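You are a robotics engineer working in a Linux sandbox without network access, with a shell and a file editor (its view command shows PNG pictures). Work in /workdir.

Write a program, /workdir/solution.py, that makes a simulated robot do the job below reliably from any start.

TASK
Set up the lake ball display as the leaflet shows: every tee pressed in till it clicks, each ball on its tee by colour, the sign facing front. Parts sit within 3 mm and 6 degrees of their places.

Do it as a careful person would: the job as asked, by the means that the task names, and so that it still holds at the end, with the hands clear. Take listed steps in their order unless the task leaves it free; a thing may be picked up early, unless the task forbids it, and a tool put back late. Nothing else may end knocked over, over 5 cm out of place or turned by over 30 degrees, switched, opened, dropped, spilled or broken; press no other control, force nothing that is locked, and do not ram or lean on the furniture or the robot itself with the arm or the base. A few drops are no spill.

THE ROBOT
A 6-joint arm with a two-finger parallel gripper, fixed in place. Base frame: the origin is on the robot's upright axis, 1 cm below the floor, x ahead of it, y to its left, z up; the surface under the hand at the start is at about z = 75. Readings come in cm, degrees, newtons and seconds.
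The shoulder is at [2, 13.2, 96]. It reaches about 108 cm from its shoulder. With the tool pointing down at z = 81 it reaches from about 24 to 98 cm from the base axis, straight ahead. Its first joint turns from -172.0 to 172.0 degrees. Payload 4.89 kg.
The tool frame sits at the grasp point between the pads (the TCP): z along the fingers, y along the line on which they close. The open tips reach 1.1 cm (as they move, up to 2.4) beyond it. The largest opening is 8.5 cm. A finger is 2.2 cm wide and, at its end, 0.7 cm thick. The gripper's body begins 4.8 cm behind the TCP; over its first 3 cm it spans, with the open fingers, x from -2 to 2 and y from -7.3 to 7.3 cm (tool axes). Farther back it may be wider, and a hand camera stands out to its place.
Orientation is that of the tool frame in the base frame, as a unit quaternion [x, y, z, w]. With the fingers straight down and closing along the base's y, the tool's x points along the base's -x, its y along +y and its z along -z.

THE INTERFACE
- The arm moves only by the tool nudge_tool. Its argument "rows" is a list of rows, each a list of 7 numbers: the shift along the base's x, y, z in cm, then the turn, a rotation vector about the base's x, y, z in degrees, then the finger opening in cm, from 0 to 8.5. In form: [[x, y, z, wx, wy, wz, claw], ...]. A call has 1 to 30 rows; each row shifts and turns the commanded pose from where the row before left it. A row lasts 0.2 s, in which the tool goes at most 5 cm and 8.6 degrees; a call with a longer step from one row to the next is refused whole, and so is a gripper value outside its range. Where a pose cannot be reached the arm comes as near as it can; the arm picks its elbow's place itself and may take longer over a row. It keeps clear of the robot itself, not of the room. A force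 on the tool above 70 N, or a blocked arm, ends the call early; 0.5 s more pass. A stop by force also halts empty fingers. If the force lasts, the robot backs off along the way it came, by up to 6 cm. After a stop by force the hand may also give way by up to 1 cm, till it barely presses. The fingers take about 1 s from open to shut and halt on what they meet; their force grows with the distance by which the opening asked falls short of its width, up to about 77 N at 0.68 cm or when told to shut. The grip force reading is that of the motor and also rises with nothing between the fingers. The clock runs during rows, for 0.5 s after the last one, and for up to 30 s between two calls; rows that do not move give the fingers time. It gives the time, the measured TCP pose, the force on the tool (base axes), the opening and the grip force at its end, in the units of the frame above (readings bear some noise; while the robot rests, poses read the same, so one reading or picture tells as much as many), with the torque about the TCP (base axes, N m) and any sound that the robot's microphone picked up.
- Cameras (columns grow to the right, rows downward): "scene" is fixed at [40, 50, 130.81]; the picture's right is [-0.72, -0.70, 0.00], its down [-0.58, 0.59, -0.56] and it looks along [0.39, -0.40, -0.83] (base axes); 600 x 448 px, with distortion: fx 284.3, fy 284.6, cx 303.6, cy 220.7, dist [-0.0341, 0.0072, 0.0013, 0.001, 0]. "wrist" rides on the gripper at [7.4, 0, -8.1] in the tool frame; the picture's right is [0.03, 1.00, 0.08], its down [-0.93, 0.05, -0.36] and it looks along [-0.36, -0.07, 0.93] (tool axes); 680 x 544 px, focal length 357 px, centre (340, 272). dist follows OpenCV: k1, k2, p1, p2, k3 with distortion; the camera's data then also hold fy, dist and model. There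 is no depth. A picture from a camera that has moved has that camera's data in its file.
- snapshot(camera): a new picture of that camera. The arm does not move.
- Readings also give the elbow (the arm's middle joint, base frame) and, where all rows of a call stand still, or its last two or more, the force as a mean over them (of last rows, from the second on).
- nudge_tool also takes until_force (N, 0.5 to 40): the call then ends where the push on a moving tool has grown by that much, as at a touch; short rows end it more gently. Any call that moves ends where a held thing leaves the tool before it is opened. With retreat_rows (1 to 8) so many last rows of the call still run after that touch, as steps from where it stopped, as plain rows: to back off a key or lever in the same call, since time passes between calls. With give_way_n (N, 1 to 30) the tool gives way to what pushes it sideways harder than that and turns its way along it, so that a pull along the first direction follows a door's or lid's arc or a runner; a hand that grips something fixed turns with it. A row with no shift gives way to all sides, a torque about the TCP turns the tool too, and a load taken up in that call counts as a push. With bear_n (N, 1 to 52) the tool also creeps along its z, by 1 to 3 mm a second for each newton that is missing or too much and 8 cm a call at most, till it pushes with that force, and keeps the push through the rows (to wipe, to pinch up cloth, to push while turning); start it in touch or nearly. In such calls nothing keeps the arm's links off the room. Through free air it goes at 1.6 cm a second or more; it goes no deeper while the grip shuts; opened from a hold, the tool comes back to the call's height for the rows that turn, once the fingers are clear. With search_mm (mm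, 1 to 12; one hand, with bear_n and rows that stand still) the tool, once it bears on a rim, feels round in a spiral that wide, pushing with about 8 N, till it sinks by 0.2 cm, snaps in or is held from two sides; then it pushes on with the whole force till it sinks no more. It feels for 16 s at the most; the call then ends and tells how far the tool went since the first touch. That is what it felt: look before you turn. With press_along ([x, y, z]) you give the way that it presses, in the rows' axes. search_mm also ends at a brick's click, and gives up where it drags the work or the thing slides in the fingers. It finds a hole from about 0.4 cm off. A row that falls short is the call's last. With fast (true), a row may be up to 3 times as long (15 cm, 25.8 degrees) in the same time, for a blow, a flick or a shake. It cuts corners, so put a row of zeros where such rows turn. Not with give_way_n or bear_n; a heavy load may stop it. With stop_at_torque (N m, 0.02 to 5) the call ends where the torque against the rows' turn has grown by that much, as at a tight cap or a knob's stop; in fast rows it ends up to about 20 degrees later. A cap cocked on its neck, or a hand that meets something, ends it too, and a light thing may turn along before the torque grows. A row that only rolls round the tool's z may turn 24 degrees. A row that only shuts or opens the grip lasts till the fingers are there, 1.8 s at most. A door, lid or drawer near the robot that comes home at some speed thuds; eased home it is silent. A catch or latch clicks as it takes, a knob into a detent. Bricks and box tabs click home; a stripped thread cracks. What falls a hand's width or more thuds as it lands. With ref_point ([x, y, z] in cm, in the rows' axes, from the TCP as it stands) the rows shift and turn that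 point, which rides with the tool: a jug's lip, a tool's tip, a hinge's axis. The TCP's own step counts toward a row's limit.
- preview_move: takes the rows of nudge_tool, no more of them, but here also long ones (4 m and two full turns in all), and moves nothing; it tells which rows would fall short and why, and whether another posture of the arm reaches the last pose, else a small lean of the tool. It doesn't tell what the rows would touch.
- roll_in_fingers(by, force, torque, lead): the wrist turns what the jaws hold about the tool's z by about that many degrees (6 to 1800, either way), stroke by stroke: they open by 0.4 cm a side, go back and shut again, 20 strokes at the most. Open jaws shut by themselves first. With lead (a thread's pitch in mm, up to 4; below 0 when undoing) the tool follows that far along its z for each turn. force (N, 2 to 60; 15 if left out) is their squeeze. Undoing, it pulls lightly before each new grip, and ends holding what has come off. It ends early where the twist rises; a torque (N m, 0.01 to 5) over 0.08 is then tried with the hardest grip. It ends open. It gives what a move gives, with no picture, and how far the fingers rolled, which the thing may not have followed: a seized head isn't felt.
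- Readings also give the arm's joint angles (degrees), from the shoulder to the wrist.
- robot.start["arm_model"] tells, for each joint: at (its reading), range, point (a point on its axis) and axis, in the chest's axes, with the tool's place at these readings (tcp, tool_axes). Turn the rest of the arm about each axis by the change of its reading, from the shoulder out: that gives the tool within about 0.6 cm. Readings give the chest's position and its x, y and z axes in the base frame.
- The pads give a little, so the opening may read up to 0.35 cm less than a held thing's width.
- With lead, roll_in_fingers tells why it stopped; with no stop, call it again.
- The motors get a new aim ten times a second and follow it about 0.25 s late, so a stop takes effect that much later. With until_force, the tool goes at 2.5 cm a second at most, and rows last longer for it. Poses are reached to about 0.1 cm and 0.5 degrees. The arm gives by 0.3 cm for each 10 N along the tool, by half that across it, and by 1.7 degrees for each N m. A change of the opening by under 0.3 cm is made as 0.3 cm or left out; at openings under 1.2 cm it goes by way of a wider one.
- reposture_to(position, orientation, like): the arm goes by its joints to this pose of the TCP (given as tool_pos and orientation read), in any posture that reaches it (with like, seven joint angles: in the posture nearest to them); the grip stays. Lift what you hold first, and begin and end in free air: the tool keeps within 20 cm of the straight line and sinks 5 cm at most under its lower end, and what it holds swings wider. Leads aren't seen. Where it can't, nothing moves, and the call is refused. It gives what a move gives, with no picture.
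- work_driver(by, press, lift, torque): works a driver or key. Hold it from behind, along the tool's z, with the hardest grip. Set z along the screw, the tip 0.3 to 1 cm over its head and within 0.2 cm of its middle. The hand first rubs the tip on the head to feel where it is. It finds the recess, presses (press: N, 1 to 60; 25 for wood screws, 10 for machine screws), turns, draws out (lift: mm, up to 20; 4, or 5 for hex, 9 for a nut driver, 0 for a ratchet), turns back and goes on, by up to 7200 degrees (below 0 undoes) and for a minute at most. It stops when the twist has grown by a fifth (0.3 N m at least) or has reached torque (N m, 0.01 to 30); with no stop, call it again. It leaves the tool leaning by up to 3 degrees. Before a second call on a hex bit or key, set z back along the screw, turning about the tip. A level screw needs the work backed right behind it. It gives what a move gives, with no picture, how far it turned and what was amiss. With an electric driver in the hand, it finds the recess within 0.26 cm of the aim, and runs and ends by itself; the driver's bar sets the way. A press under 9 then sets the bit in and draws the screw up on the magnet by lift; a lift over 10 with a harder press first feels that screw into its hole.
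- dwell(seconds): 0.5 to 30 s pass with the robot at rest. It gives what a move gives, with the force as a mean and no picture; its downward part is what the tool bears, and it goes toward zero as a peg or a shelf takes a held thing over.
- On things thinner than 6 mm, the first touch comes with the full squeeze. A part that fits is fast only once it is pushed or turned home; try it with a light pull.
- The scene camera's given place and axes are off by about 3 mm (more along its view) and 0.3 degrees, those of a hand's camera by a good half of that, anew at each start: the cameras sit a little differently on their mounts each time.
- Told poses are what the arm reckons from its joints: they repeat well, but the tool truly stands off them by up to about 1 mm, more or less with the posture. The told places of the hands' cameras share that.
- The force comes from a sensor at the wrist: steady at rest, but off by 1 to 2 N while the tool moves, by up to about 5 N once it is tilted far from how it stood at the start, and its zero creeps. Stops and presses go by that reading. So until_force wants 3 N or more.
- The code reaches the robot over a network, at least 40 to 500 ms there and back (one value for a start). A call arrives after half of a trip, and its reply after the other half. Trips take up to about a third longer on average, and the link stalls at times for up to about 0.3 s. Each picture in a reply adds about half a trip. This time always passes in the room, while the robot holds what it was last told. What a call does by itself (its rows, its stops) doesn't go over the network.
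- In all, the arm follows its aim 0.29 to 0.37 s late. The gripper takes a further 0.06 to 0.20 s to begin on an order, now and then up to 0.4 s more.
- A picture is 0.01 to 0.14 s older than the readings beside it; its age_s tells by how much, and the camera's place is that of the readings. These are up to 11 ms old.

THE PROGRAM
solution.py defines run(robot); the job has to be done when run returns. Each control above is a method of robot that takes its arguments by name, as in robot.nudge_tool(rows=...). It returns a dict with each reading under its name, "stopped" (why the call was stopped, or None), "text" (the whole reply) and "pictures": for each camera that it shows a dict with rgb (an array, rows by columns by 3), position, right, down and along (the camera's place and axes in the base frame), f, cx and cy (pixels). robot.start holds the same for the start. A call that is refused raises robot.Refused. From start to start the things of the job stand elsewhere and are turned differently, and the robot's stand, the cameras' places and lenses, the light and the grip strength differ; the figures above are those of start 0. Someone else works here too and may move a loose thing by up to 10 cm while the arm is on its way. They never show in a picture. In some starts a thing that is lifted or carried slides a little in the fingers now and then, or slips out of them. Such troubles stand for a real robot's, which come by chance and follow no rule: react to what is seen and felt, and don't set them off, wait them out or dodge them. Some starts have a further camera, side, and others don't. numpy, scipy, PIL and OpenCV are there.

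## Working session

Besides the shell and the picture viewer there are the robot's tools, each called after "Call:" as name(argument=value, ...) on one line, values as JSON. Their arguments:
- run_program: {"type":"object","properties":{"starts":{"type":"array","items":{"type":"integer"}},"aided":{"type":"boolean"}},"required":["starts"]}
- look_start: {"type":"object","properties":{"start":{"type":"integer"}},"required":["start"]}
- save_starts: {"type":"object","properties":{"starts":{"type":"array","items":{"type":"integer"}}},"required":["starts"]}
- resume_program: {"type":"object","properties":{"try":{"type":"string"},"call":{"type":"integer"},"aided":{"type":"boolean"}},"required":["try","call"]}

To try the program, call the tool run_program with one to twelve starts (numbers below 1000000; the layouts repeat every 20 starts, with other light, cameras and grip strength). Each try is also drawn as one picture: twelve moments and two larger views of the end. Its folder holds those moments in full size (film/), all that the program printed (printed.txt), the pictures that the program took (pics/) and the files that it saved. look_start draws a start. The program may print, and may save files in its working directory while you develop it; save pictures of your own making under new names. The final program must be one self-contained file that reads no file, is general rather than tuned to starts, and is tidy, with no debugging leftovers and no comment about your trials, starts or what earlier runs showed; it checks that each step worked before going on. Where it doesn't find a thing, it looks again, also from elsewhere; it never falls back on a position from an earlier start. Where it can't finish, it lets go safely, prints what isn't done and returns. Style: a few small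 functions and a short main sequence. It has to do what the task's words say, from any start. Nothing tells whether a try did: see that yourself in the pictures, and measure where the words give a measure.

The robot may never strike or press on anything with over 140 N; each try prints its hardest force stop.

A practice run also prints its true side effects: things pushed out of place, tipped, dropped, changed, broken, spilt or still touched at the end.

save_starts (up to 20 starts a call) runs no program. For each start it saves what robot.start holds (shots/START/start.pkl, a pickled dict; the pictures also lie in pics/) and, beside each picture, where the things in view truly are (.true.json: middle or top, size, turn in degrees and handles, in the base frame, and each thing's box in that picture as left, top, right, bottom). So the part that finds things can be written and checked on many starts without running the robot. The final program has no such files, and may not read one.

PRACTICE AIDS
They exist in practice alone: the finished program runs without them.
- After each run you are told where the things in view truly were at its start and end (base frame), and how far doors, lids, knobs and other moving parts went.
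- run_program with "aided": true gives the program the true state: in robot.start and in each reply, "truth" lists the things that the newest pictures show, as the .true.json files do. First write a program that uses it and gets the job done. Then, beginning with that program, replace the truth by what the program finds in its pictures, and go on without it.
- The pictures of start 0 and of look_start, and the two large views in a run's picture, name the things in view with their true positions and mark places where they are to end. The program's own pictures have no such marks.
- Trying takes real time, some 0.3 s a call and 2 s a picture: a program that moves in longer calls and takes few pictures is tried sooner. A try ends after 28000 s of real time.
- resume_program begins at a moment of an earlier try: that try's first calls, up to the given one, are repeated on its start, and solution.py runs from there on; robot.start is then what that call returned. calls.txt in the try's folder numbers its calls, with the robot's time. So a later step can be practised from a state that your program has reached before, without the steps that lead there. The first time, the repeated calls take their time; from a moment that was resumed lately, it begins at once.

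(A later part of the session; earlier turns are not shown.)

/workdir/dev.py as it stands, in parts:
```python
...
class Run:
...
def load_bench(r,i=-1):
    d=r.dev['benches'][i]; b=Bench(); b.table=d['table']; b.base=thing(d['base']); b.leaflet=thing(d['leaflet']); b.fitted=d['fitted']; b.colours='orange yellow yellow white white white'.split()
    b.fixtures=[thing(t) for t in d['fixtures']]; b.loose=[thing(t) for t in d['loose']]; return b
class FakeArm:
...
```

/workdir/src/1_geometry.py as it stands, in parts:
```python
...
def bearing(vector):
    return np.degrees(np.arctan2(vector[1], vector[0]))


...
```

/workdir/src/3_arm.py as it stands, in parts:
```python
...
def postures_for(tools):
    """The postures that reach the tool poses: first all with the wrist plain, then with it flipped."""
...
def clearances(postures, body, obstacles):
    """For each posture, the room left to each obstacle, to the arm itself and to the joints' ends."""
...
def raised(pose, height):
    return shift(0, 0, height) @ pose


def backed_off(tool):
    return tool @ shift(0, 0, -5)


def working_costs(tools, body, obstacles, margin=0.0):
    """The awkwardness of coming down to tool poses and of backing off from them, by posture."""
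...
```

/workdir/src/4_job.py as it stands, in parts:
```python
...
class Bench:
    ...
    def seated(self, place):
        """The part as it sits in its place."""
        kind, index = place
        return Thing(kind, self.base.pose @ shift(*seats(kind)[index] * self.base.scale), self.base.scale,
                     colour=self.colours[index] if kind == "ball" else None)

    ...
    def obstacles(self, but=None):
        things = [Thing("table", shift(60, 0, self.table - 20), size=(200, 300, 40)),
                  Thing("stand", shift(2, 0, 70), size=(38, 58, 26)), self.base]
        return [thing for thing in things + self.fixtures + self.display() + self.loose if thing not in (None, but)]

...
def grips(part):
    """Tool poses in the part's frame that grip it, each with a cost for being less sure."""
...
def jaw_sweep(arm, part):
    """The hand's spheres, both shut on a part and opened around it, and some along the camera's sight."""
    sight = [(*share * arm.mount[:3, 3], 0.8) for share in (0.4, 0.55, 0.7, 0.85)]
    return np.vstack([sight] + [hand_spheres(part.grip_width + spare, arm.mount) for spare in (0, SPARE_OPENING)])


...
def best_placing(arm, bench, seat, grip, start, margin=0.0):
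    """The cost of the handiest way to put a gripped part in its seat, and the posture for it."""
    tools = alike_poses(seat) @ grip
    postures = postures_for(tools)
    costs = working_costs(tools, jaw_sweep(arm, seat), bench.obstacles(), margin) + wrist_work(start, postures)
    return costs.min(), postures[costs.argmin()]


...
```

```bash
cd /workdir && grep -n "" runs/027_start601/log.txt | sed -n '/\[209\]/,/\[270\]/p' | cut -c1-220; cat > t.py <<'E'
from dev import *
r=Run('027_start601'); b=load_bench(r,-1); 
for t in b.loose+b.fixtures+[b.base]: print(t.kind,t.middle,bearing(t.pose[:3,0]),t.pose[:3,2],t.size)
print(r.numbers[-40:])
E
python t.py
```

```text
92:[209] !! heard: thud stopped in row 5: the held thing left the tool; the commanded pose is now the measured one
93:[209] SETBACK fit ('post', 0) it slipped out of the fingers
94:[222] track 1.0 [ 0.01  0.   -0.02] -0.0 600
95:[226] track 1.0 [ 0.   -0.02  0.01] 0.0 377
96:[226] stock si po po YYWWWO
97:[230] lying 0.49 0.95 [ 0.04  0.01 -0.11] [ 0.12  0.16 -0.01]
98:[230] examined post 1 [ 51.54 -27.38  74.63] [0.002]
99:[230] grip post 3.71 [0.   2.17 0.67] [-0.   -0.87 -0.5 ] [ 50.9  -27.55  76.8   -8.94  61.38 108.49]
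100:[233] relook 1.0 [0.01 0.05 0.  ] -0.02
101:[235] gap 1.55 1.56 [0.6, -0.5, 0.6] 65.4
102:[238] in hand 0.75 [ 0.02 -0.04  0.02] [ 0.12  0.08 -0.04] 0.05
103:[238] track 0.87 [-0.01  0.16  0.02] 0.05 97
104:[241] touch [0.06 0.03 0.11] [1.1, -1.6, 0.2]
105:[244] track 0.95 [0.07 0.11 0.02] 0.02 108
106:[244] check ('post', 0) [(0.79, array([ 0.01,  0.32, -0.23]))]
107:[248] lying 0.93 0.93 [-0.02 -0.01 -0.04] [0.3  0.21 0.05]
108:[248] examined post 1 [ 49.91 -38.07  74.74] [0.0]
109:[248] SETBACK fit ('post', 1) there is no room to grip it
110:[261] track 1.0 [-0.06 -0.27 -0.04] -0.07 509
111:[265] track 1.0 [0.02 0.   0.  ] -0.03 318
112:[265] stock si po po po WYYWWO
113:[269] lying 0.9 0.95 [ 0.03 -0.06 -0.12] [-0.96 -0.01 -0.26]
114:[269] examined post 1 [ 49.82 -38.11  74.74] [0.0]
115:[269] SETBACK fit ('post', 1) there is no room to grip it
116:[282] track 1.0 [-0.04 -0.03 -0.02] 0.0 443
117:[286] track 1.0 [0.02 0.03 0.03] 0.02 317
118:[286] stock si po po po po WYWWYO
119:[290] lying 0.9 0.95 [ 0.06 -0.09 -0.19] [-0.98 -0.24 -0.27]
120:[290] examined post 1 [ 49.81 -38.11  74.74] [0.0]
121:[290] SETBACK fit ('post', 1) there is no room to grip it
122:[303] track 1.0 [-0.02 -0.02 -0.03] 0.01 466
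123:[307] track 1.0 [0.03 0.03 0.01] -0.02 318
124:[307] stock si po po po po WYWYWO
125:[311] lying 0.9 0.95 [ 0.04 -0.07 -0.12] [-1.21 -0.24 -0.21]
126:[311] examined post 1 [ 49.81 -38.13  74.74] [0.0]
127:[311] SETBACK fit ('post', 1) there is no room to grip it
128:[324] track 1.0 [-0.01 -0.03 -0.02] -0.02 411
129:[328] track 1.0 [0.03 0.03 0.02] 0.04 317
130:[328] stock si po po po po po WYWYWO
131:[332] lying 0.9 0.94 [ 0.04 -0.07 -0.13] [-1.12 -0.19 -0.23]
132:[332] examined post 1 [ 49.8  -38.12  74.74] [0.0]
133:[332] SETBACK fit ('post', 1) there is no room to grip it
134:[345] track 1.0 [-0.04 -0.01 -0.03] 0.01 509
135:[349] track 1.0 [ 0.03 -0.    0.02] -0.04 317
136:[349] stock si po WYYWWO
137:[353] lying 0.9 0.95 [ 0.05 -0.08 -0.14] [-1.07 -0.12 -0.26]
138:[353] examined post 1 [ 49.82 -38.12  74.74] [0.0]
139:[353] SETBACK fit ('post', 1) there is no room to grip it
140:[366] track 1.0 [-0.04 -0.   -0.02] 0.03 509
141:[370] track 1.0 [ 0.03 -0.    0.04] -0.02 318
142:[370] stock si po po po WYYWWO
143:[374] lying 0.9 0.95 [ 0.05 -0.07 -0.14] [-1.13 -0.23 -0.23]
144:[374] examined post 1 [ 49.81 -38.11  74.74] [0.0]
145:[374] SETBACK fit ('post', 1) there is no room to grip it
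146:[387] track 1.0 [-0.02 -0.02 -0.03] 0.01 437
147:[391] track 1.0 [0.01 0.01 0.01] 0.0 317
148:[391] stock si po po po po WYWWYO
149:[395] lying 0.9 0.95 [ 0.05 -0.08 -0.16] [-1.13 -0.26 -0.24]
150:[395] examined post 1 [ 49.79 -38.13  74.74] [0.0]
151:[395] SETBACK fit ('post', 1) there is no room to grip it
152:[395] cpu 173.42
post [ 49.79 -38.13  74.74] -63.884229126319916 [-0.9  -0.44  0.  ] [ 1.6  1.6 15.5]
sign [ 41.16 -13.13  75.28] 106.74040058908729 [-0.96 -0.29  0.  ] [21.   0.6  5.6]
post [92.5  15.28 74.74] 170.51111221764313 [0.16 0.99 0.  ] [ 1.6  1.6 15.5]
post [95.82 33.03 74.74] 175.26990339532804 [0.08 1.   0.  ] [ 1.6  1.6 15.5]
post [94.28 24.85 74.74] 167.93822268163586 [0.21 0.98 0.  ] [ 1.6  1.6 15.5]
ball [52.47 34.13 76.68] 0.0 [0. 0. 1.] [4.27 4.27 4.27]
ball [53.66 40.62 76.7 ] 0.0 [0. 0. 1.] [4.27 4.27 4.27]
ball [54.86 47.1  76.67] 0.0 [0. 0. 1.] [4.27 4.27 4.27]
ball [60.18 39.41 76.7 ] 0.0 [0. 0. 1.] [4.27 4.27 4.27]
ball [58.98 32.92 76.7 ] 0.0 [0. 0. 1.] [4.27 4.27 4.27]
ball [61.34 45.85 76.79] 0.0 [0. 0. 1.] [4.27 4.27 4.27]
card [77.17 16.82 85.21] -99.2531443122522 [-0.87  0.14  0.47] [44. 32. 10.]
wall [113.16  10.96  87.09] -99.2531443122522 [0. 0. 1.] [300.  40. 200.]
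wall [ 58.89 -73.41  87.09] -99.2531443122522 [0. 0. 1.] [ 40. 300. 200.]
cash box [82.   53.5  78.96] 99.0 [0. 0. 1.] [21. 16. 10.]
base [47.43 12.11 75.03] -3.9810818549135023 [0. 0. 1.] [26.  21.   2.3]
[314, 316, 318, 320, 322, 324, 326, 328, 330, 332, 335, 337, 339, 341, 343, 345, 347, 349, 351, 353, 356, 358, 360, 362, 364, 366, 368, 370, 372, 374, 377, 379, 381, 383, 385, 387, 389, 391, 393, 395]
```

View /workdir/runs/027_start601/film.png

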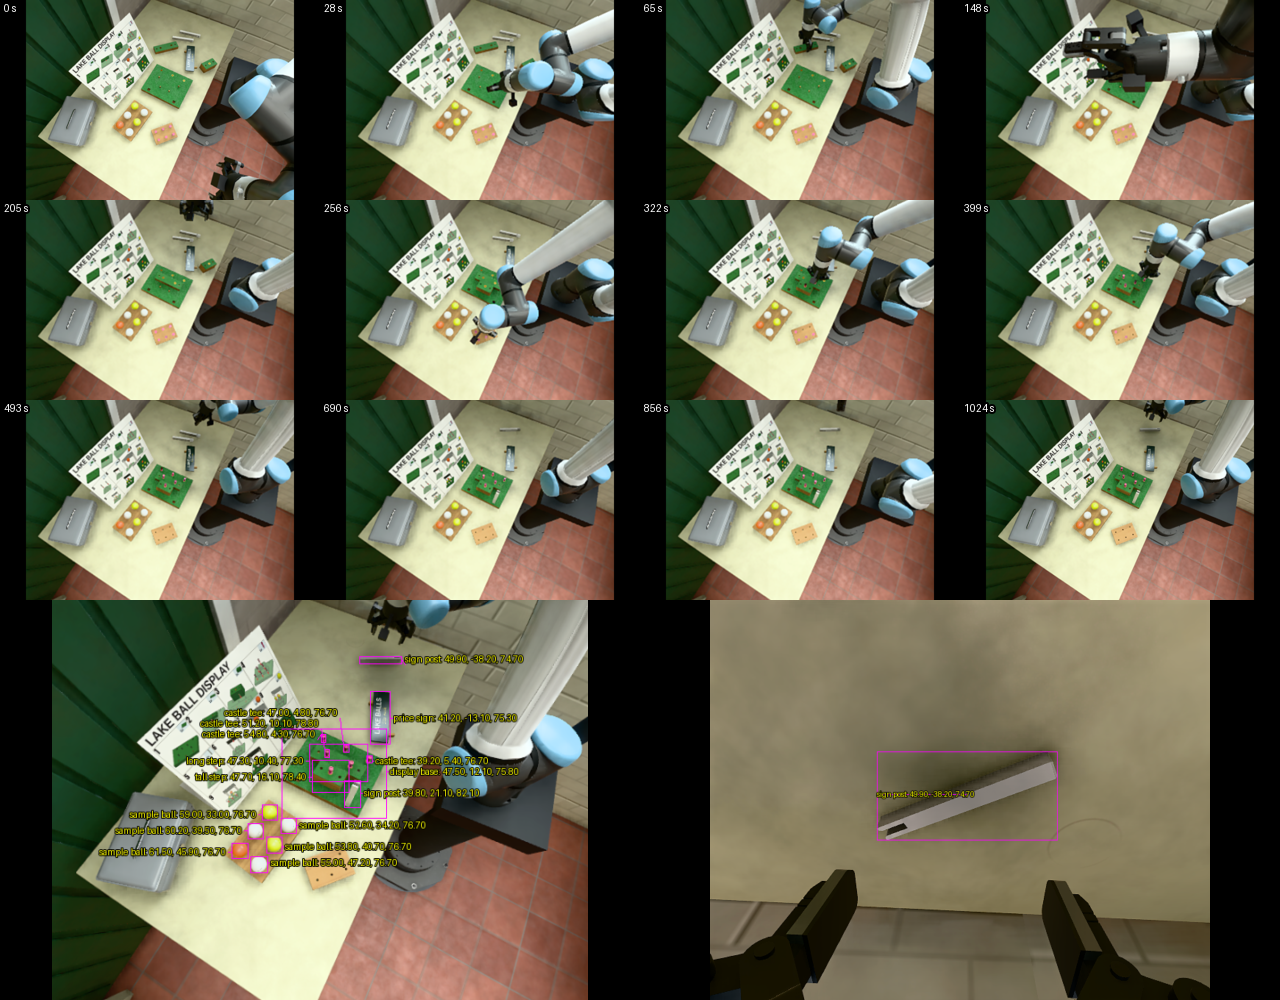

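```bash
cd /workdir && cat > t.py <<'E'
from dev import *
r=Run('027_start601'); b=load_bench(r,-1); arm=FakeArm(r)
part=b.loose[0]; print(part.pose)
poses,costs=grips(part); tools=part.pose@poses; P=postures_for(tools)
obs=b.obstacles(but=part)
w=working_costs(tools,jaw_sweep(arm,part),obs); print((w<np.inf).sum())
names=[t.kind for t in obs]+['own']+['j%d'%i for i in range(6)]
for i in range(len(poses)):
    if tools[i][2,2]<-0.3 and abs(tools[i][2,1])<0.1:
        rooms=np.min([clearances(postures_for(t[None])[:1],jaw_sweep(arm,part),obs)[0] for t in (tools[i],raised(tools[i],5),backed_off(tools[i]))],0)
        print(i,poses[i][:3,3],poses[i][:3,2],P[i],w[i],w[i+len(poses)],names[rooms.argmin()],round(rooms.min(),2),best_placing(arm,b,b.seated(('post',1)),poses[i],P[i])[0])
E
python t.py; sed -n '/\[3[0-9]\]/,/\[72\]/p' runs/027_start601/log.txt | cut -c1-200; awk '$1>=38 && $1<=50' runs/027_start601/moves.txt | cut -c1-260
```

```text
[[  0.    -0.44  -0.9   49.79]
 [ -0.     0.9   -0.44 -38.13]
 [  1.     0.     0.    74.74]
 [  0.     0.     0.     1.  ]]
16
0 [ 1.67  0.   -0.33] [-0.5   0.   -0.87] [  50.09  -37.98   76.42   20.46   32.25 -113.81] inf inf wall -7.58 0.7792586575510568
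1 [ 1.67  0.   -0.33] [-0.5   0.   -0.87] [ 50.09 -37.98  76.42  20.46  32.25  66.19] inf inf wall -7.58 inf
2 [ 1.95  0.   -0.55] [-0.71  0.   -0.71] [  50.29  -37.88   76.7     7.96   45.56 -101.29] inf inf wall -4.77 inf
3 [ 1.95  0.   -0.55] [-0.71  0.   -0.71] [ 50.29 -37.88  76.7    7.96  45.56  78.71] inf inf wall -4.77 inf
4 [ 2.17  0.   -0.83] [-0.87  0.   -0.5 ] [ 50.54 -37.76  76.91   1.32  60.03 -92.65] inf inf wall -1.11 inf
5 [ 2.17  0.   -0.83] [-0.87  0.   -0.5 ] [ 50.54 -37.76  76.91   1.32  60.03  87.35] inf inf wall -1.11 inf
6 [ 2.3   0.   -1.15] [-0.97  0.   -0.26] [ 50.83 -37.62  77.04  -1.14  75.04 -85.58] 0.9775871653205663 inf table 0.43 inf
7 [ 2.3   0.   -1.15] [-0.97  0.   -0.26] [ 50.83 -37.62  77.04  -1.14  75.04  94.42] 0.9775871653205663 inf table 0.43 inf
8 [ 2.35  0.   -1.5 ] [-1.  0. -0.] [ 51.14 -37.47  77.09   0.    90.   -79.01] 0.6456003523628006 inf table 0.68 inf
9 [ 2.35  0.   -1.5 ] [-1.  0. -0.] [ 51.14 -37.47  77.09   0.    90.   100.99] 0.6456003523627915 inf table 0.68 inf
10 [1.67 0.   1.17] [-0.5   0.   -0.87] [  48.75  -38.64   76.42   22.81   32.85 -116.6 ] inf inf wall -8.45 0.7420041695973153
11 [1.67 0.   1.17] [-0.5   0.   -0.87] [ 48.75 -38.64  76.42  22.81  32.85  63.4 ] inf inf wall -8.45 inf
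12 [1.95 0.   0.95] [-0.71  0.   -0.71] [  48.94  -38.54   76.7     9.53   45.81 -103.55] inf inf wall -5.64 inf
13 [1.95 0.   0.95] [-0.71  0.   -0.71] [ 48.94 -38.54  76.7    9.53  45.81  76.45] inf inf wall -5.64 inf
14 [2.17 0.   0.67] [-0.87  0.   -0.5 ] [ 49.19 -38.42  76.91   2.26  60.08 -94.52] inf inf wall -1.98 inf
15 [2.17 0.   0.67] [-0.87  0.   -0.5 ] [ 49.19 -38.42  76.91   2.26  60.08  85.48] inf inf wall -1.98 inf
16 [2.3  0.   0.35] [-0.97  0.   -0.26] [ 49.48 -38.28  77.04  -0.72  75.02 -87.21] 0.9872766102606907 inf table 0.43 inf
17 [2.3  0.   0.35] [-0.97  0.   -0.26] [ 49.48 -38.28  77.04  -0.72  75.02  92.79] 0.9872766102606906 inf table 0.43 inf
18 [2.35 0.   0.  ] [-1.  0. -0.] [ 49.79 -38.13  77.09   0.    90.   -80.5 ] 0.6458488396257489 inf table 0.68 inf
19 [2.35 0.   0.  ] [-1.  0. -0.] [ 49.79 -38.13  77.09   0.    90.    99.5 ] 0.6457091582383829 inf table 0.68 inf
20 [1.67 0.   2.67] [-0.5   0.   -0.87] [  47.4   -39.3    76.42   25.05   33.5  -119.27] inf inf wall -9.32 0.7244154400468185
21 [1.67 0.   2.67] [-0.5   0.   -0.87] [ 47.4  -39.3   76.42  25.05  33.5   60.73] inf inf wall -9.32 inf
22 [1.95 0.   2.45] [-0.71  0.   -0.71] [  47.59  -39.2    76.7    11.08   46.1  -105.77] inf inf wall -6.51 inf
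23 [1.95 0.   2.45] [-0.71  0.   -0.71] [ 47.59 -39.2   76.7   11.08  46.1   74.23] inf inf wall -6.51 inf
24 [2.17 0.   2.17] [-0.87  0.   -0.5 ] [ 47.84 -39.08  76.91   3.19  60.15 -96.4 ] inf inf wall -2.84 inf
25 [2.17 0.   2.17] [-0.87  0.   -0.5 ] [ 47.84 -39.08  76.91   3.19  60.15  83.6 ] inf inf wall -2.84 inf
26 [2.3  0.   1.85] [-0.97  0.   -0.26] [ 48.14 -38.94  77.04  -0.29  75.   -88.86] 1.02846412633172 inf table 0.43 inf
27 [2.3  0.   1.85] [-0.97  0.   -0.26] [ 48.14 -38.94  77.04  -0.29  75.    91.14] 1.02846412633172 inf table 0.43 inf
28 [2.35 0.   1.5 ] [-1.  0. -0.] [ 48.45 -38.79  77.09   0.    90.   -82.01] 0.6469845734814716 inf table 0.68 inf
29 [2.35 0.   1.5 ] [-1.  0. -0.] [ 48.45 -38.79  77.09   0.    90.    97.99] 0.6459294682646485 inf table 0.68 inf
30 [1.67 0.   4.17] [-0.5   0.   -0.87] [  46.05  -39.96   76.42   27.18   34.2  -121.84] inf inf wall -10.18 0.7127616154303831
31 [1.67 0.   4.17] [-0.5   0.   -0.87] [ 46.05 -39.96  76.42  27.18  34.2   58.16] inf inf wall -10.18 inf
32 [1.95 0.   3.95] [-0.71  0.   -0.71] [  46.25  -39.87   76.7    12.6    46.43 -107.97] inf inf wall -7.37 inf
33 [1.95 0.   3.95] [-0.71  0.   -0.71] [ 46.25 -39.87  76.7   12.6   46.43  72.03] inf inf wall -7.37 inf
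34 [2.17 0.   3.67] [-0.87  0.   -0.5 ] [ 46.5  -39.74  76.91   4.13  60.26 -98.27] inf inf wall -3.71 inf
35 [2.17 0.   3.67] [-0.87  0.   -0.5 ] [ 46.5  -39.74  76.91   4.13  60.26  81.73] inf inf wall -3.71 inf
36 [2.3  0.   3.35] [-0.97  0.   -0.26] [ 46.79 -39.6   77.04   0.14  75.   -90.52] 1.2035422809217942 inf table 0.43 inf
37 [2.3  0.   3.35] [-0.97  0.   -0.26] [ 46.79 -39.6   77.04   0.14  75.    89.48] 1.2035422809217902 inf table 0.43 inf
38 [2.35 0.   3.  ] [-1.  0. -0.] [ 47.1  -39.45  77.09   0.    90.   -83.54] 0.6518123080043291 inf table 0.68 inf
39 [2.35 0.   3.  ] [-1.  0. -0.] [ 47.1  -39.45  77.09   0.    90.    96.46] 0.6463703590433004 inf table 0.68 inf
[32] touch [ 0.03 -0.01  0.1 ] [0.2, 0.3, 0.0]
[35] track 0.99 [-0.   -0.02 -0.03] -0.02 171
[35] check ('long step', 0) [(0.91, array([ 0.05, -0.04, -0.06]))]
[35] grip tall step 10.95 [0.26 0.   2.61] [-0.26  0.   -0.97] [  28.91  -11.44   78.72  178.37 -104.91   83.68]
[40] relook 0.97 [0.03 0.02 0.  ] 0.0
[42] gap 5.08 5.06 [-0.1, -0.7, 0.8] 89.7
[43] !! stopped in row 6: the held thing left the tool; the commanded pose is now the measured one
[43] SETBACK fit ('tall step', 0) it slipped out of the fingers
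[43] SETBACK fit ('tall step', 0) there is no free path
[43] SETBACK fit ('tall step', 0) there is no free path
[43] SETBACK fit ('tall step', 0) there is no free path
[57] track 1.0 [-0.01  0.04 -0.02] -0.03 613
[61] track 0.99 [0.02 0.01 0.01] 0.05 496
[61] stock si ta po po po po po po WYYWWOte te te te te te 
[61] grip tall step 7.92 [0.5  0.   2.51] [-0.5   0.   -0.87] [ 29.3  -11.02  78.62   4.92 119.63  99.89]
[65] relook 0.75 [0.08 0.12 0.  ] 0.13
[67] gap 5.08 5.06 [-0.2, -0.8, 0.2] 91.3
[70] in hand 0.63 [ 0.32 -0.05  1.11] [ 0.16 -1.23 -0.23] 1.22
[70] track 1.0 [ 0.02 -0.02  0.03] 0.06 116
[72] in hand 0.74 [ 0.02 -0.01  0.02] [ 0.04 -0.3  -0.03] 0.05
38 t 102.1 n 8 [-18.29  -3.07  -2.19] claw 6.56  -> [28.97, -11.42, 83.7] F [0.1, -0.5, -0.5] M [0.07, -0.02, -0.03] gap 6.57 0.0
39 t 103.3 n 2 [0. 0. 0.] claw 6.56  -> [28.98, -11.39, 83.7] F [-0.1, -0.4, -0.3] M [0.05, -0.04, -0.01] gap 6.57 0.0
41 t 107.5 n 15 [-0.04 -0.02 -4.98] claw 6.56 {'until_force': 6} -> [28.92, -11.4, 78.72] F [0.0, -0.4, 0.5] M [0.05, -0.02, -0.02] gap 6.57 0.0
42 t 109.3 n 2 [0. 0. 0.] claw 4.26  -> [28.93, -11.4, 78.74] F [-0.1, -0.7, 0.8] M [0.05, -0.04, -0.01] gap 5.08 89.7
43 t 111.2 n 6 [0. 0. 5.] claw 4.26  -> [28.92, -11.47, 83.46] F [0.0, -0.3, -0.1] M [0.03, -0.01, -0.04] gap 4.03 0.1 stopped in row 6: the held thing left the tool; the commanded pose is now the measured one
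44 t 148.2 n 30 [23.01 49.77 41.54] claw 8.5  -> [51.93, 38.38, 124.98] F [1.6, -1.6, -0.8] M [0.02, -0.04, 0.27] gap 8.51 0.0
45 t 155.0 n 30 [-0.6  3.9  0. ] claw 8.5  -> [51.38, 42.2, 124.99] F [0.7, -4.0, 0.3] M [0.14, -0.04, 0.01] gap 8.51 0.1
46 t 162.0 n 30 [-12.96 -10.94  -5.  ] claw 8.5  -> [38.35, 31.19, 120.02] F [-0.5, 0.1, 0.5] M [0.0, -0.09, 0.0] gap 8.51 0.0
48 t 165.3 n 10 [ 12.64 -30.4   -0.02] claw 8.5  -> [51.04, 0.82, 119.96] F [-0.7, 0.2, 0.5] M [-0.02, -0.13, -0.01] gap 8.51 0.1
50 t 168.8 n 10 [-12.67 -32.08   0.04] claw 8.5  -> [38.35, -31.26, 120.03] F [-0.1, 0.0, 0.6] M [0.01, -0.03, -0.02] gap 8.51 0.0
```

```bash
cd /workdir; cat mkresume.py; cat inject.py; cat build.py; cat rep.py
```

```text
# python mkresume.py 019_start305 279  -> resume.py (append with: python build.py resume.py)
import sys,base64
from dev import *
r=Run(sys.argv[1]); call=int(sys.argv[2]); d=min((b for b in r.dev['benches'] if b['call']>=call),key=lambda b:b['call'])
L=lambda t:dict(t,pose=t['pose'].tolist(),size=t['size'].tolist(),scale=float(t['scale']))
last=sys.argv[3] if len(sys.argv)>3 else None
open('resume.py','w').write('''
def get_bearings(arm, bench, _attempt):
    T = lambda d: Thing(d["kind"], np.array(d["pose"]), d["scale"], d["size"], d["colour"])
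    bench.table, bench.base, bench.leaflet = %r, T(%r), T(%r)
    bench.fitted, bench.colours = dict.fromkeys(%r), "orange yellow yellow white white white".split()
    bench.fixtures = keep_out(bench.leaflet)
    arm.mount_error = np.array(%r)
    look_again(arm, bench)
'''%(float(d['table']),L(d['base']),L(d['leaflet']),d['fitted'],r.error.tolist())+('del PLACES[%s:]\n'%last if last else ''))
_pick, COUNT = pick, {}
PLACES[:] = [p for p in PLACES if p[0] not in ("tee", "ball")]
def pick(arm, bench, seat, attempt):
    _pick(arm, bench, seat, attempt)
    COUNT[seat.kind] = n = COUNT.get(seat.kind, 0) + 1
    rng = np.random.default_rng(int(bench.base.middle[0] * 1000) + n)
    if (seat.kind, n) in (("long step", 1), ("tall step", 1), ("sign", 1)):
        posture = best_placing(arm, bench, seat, inv(arm.held.pose), arm.posture, -0.2)[1]
        path = solve_arm(route(arm.posture, posture + (0, 0, ENGAGEMENT[seat.kind] + 2, 0, 0, 0), arm.body(), bench.obstacles()))[0]
        k = rng.integers(0, 4)
        rows = [[*np.append((b - a)[:3, 3], turn_between(a, b)).round(2).tolist(), float(arm.claw + 2.5 * (i >= k))] for i, (a, b) in enumerate(zip(path, path[1:k + 5]))]
        arm.reading = arm.robot.nudge_tool(rows=rows)
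        arm.held, arm.claw = None, 8
        raise Setback("dropped on purpose %d" % k)
import sys,re
parts=[open('/workdir/src/%s.py'%n).read().rstrip('\n')+'\n' for n in ('1_geometry','2_vision','3_arm','4_job')]
s='\n\n'.join(parts)
if 'final' in sys.argv: s=''.join(l for l in s.splitlines(True) if not l.rstrip().endswith('#dev'))
else: s+=open('/workdir/src/9_dev.py').read()
for a in sys.argv[1:]:
    if a.endswith('.py'): s+='\n'+open(a).read()
open('/workdir/solution.py','w').write(s); compile(s,'solution.py','exec'); print(len(s.splitlines()),'lines')
import sys,glob,re,pickle,numpy as np
np.set_printoptions(suppress=True,precision=2)
for d in sorted(sum((glob.glob('runs/%s*'%a) for a in sys.argv[1:]),[])):
    L=open(d+'/log.txt').read().splitlines(); out=[]; odd=[]; n=0; kind=''; F=[]
    for l in L:
        w=l.split()
        if len(w)<2: continue
        if w[1]=='grip': out.append([w[2][:2],0,''])
        elif w[1]=='touch': out[-1][1]+=1
        elif w[1]=='pressed': out[-1][2]+='/%d%s'%(float(w[-1][:-1]),'' if w[2]=='True' else '!')
        elif w[1]=='gap': F.append(float(w[-1]))
        elif w[1] in('SETBACK','!!','CRASH','travel'): odd.append(l[:170])
        elif w[1]=='in' and float(w[-1])>.28 and float(w[3])>.55: odd.append(l+' '+out[-1][0])
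        elif w[1]=='check' and (l.count('array')>2 or max(map(float,re.findall(r'\((\d\.\d+), array',l)))<.55): odd.append(re.sub(r'array|\s\s+','',l)[:170])
        elif w[1]=='relook' and .55<float(w[2])<.65: odd.append(l+' '+out[-1][0])
        elif w[1]=='examined' and w[3]=='0': odd.append(l)
        elif w[1]=='centre': out[-1][2]+='c'
    print(d[5:],'grip %d'%np.median(F or [0]),' '.join('%s%d%s'%tuple(o) for o in out).replace('ccc','C'),L[-1])
    last=None
    for l in odd[:14]: print('    ',l)
```

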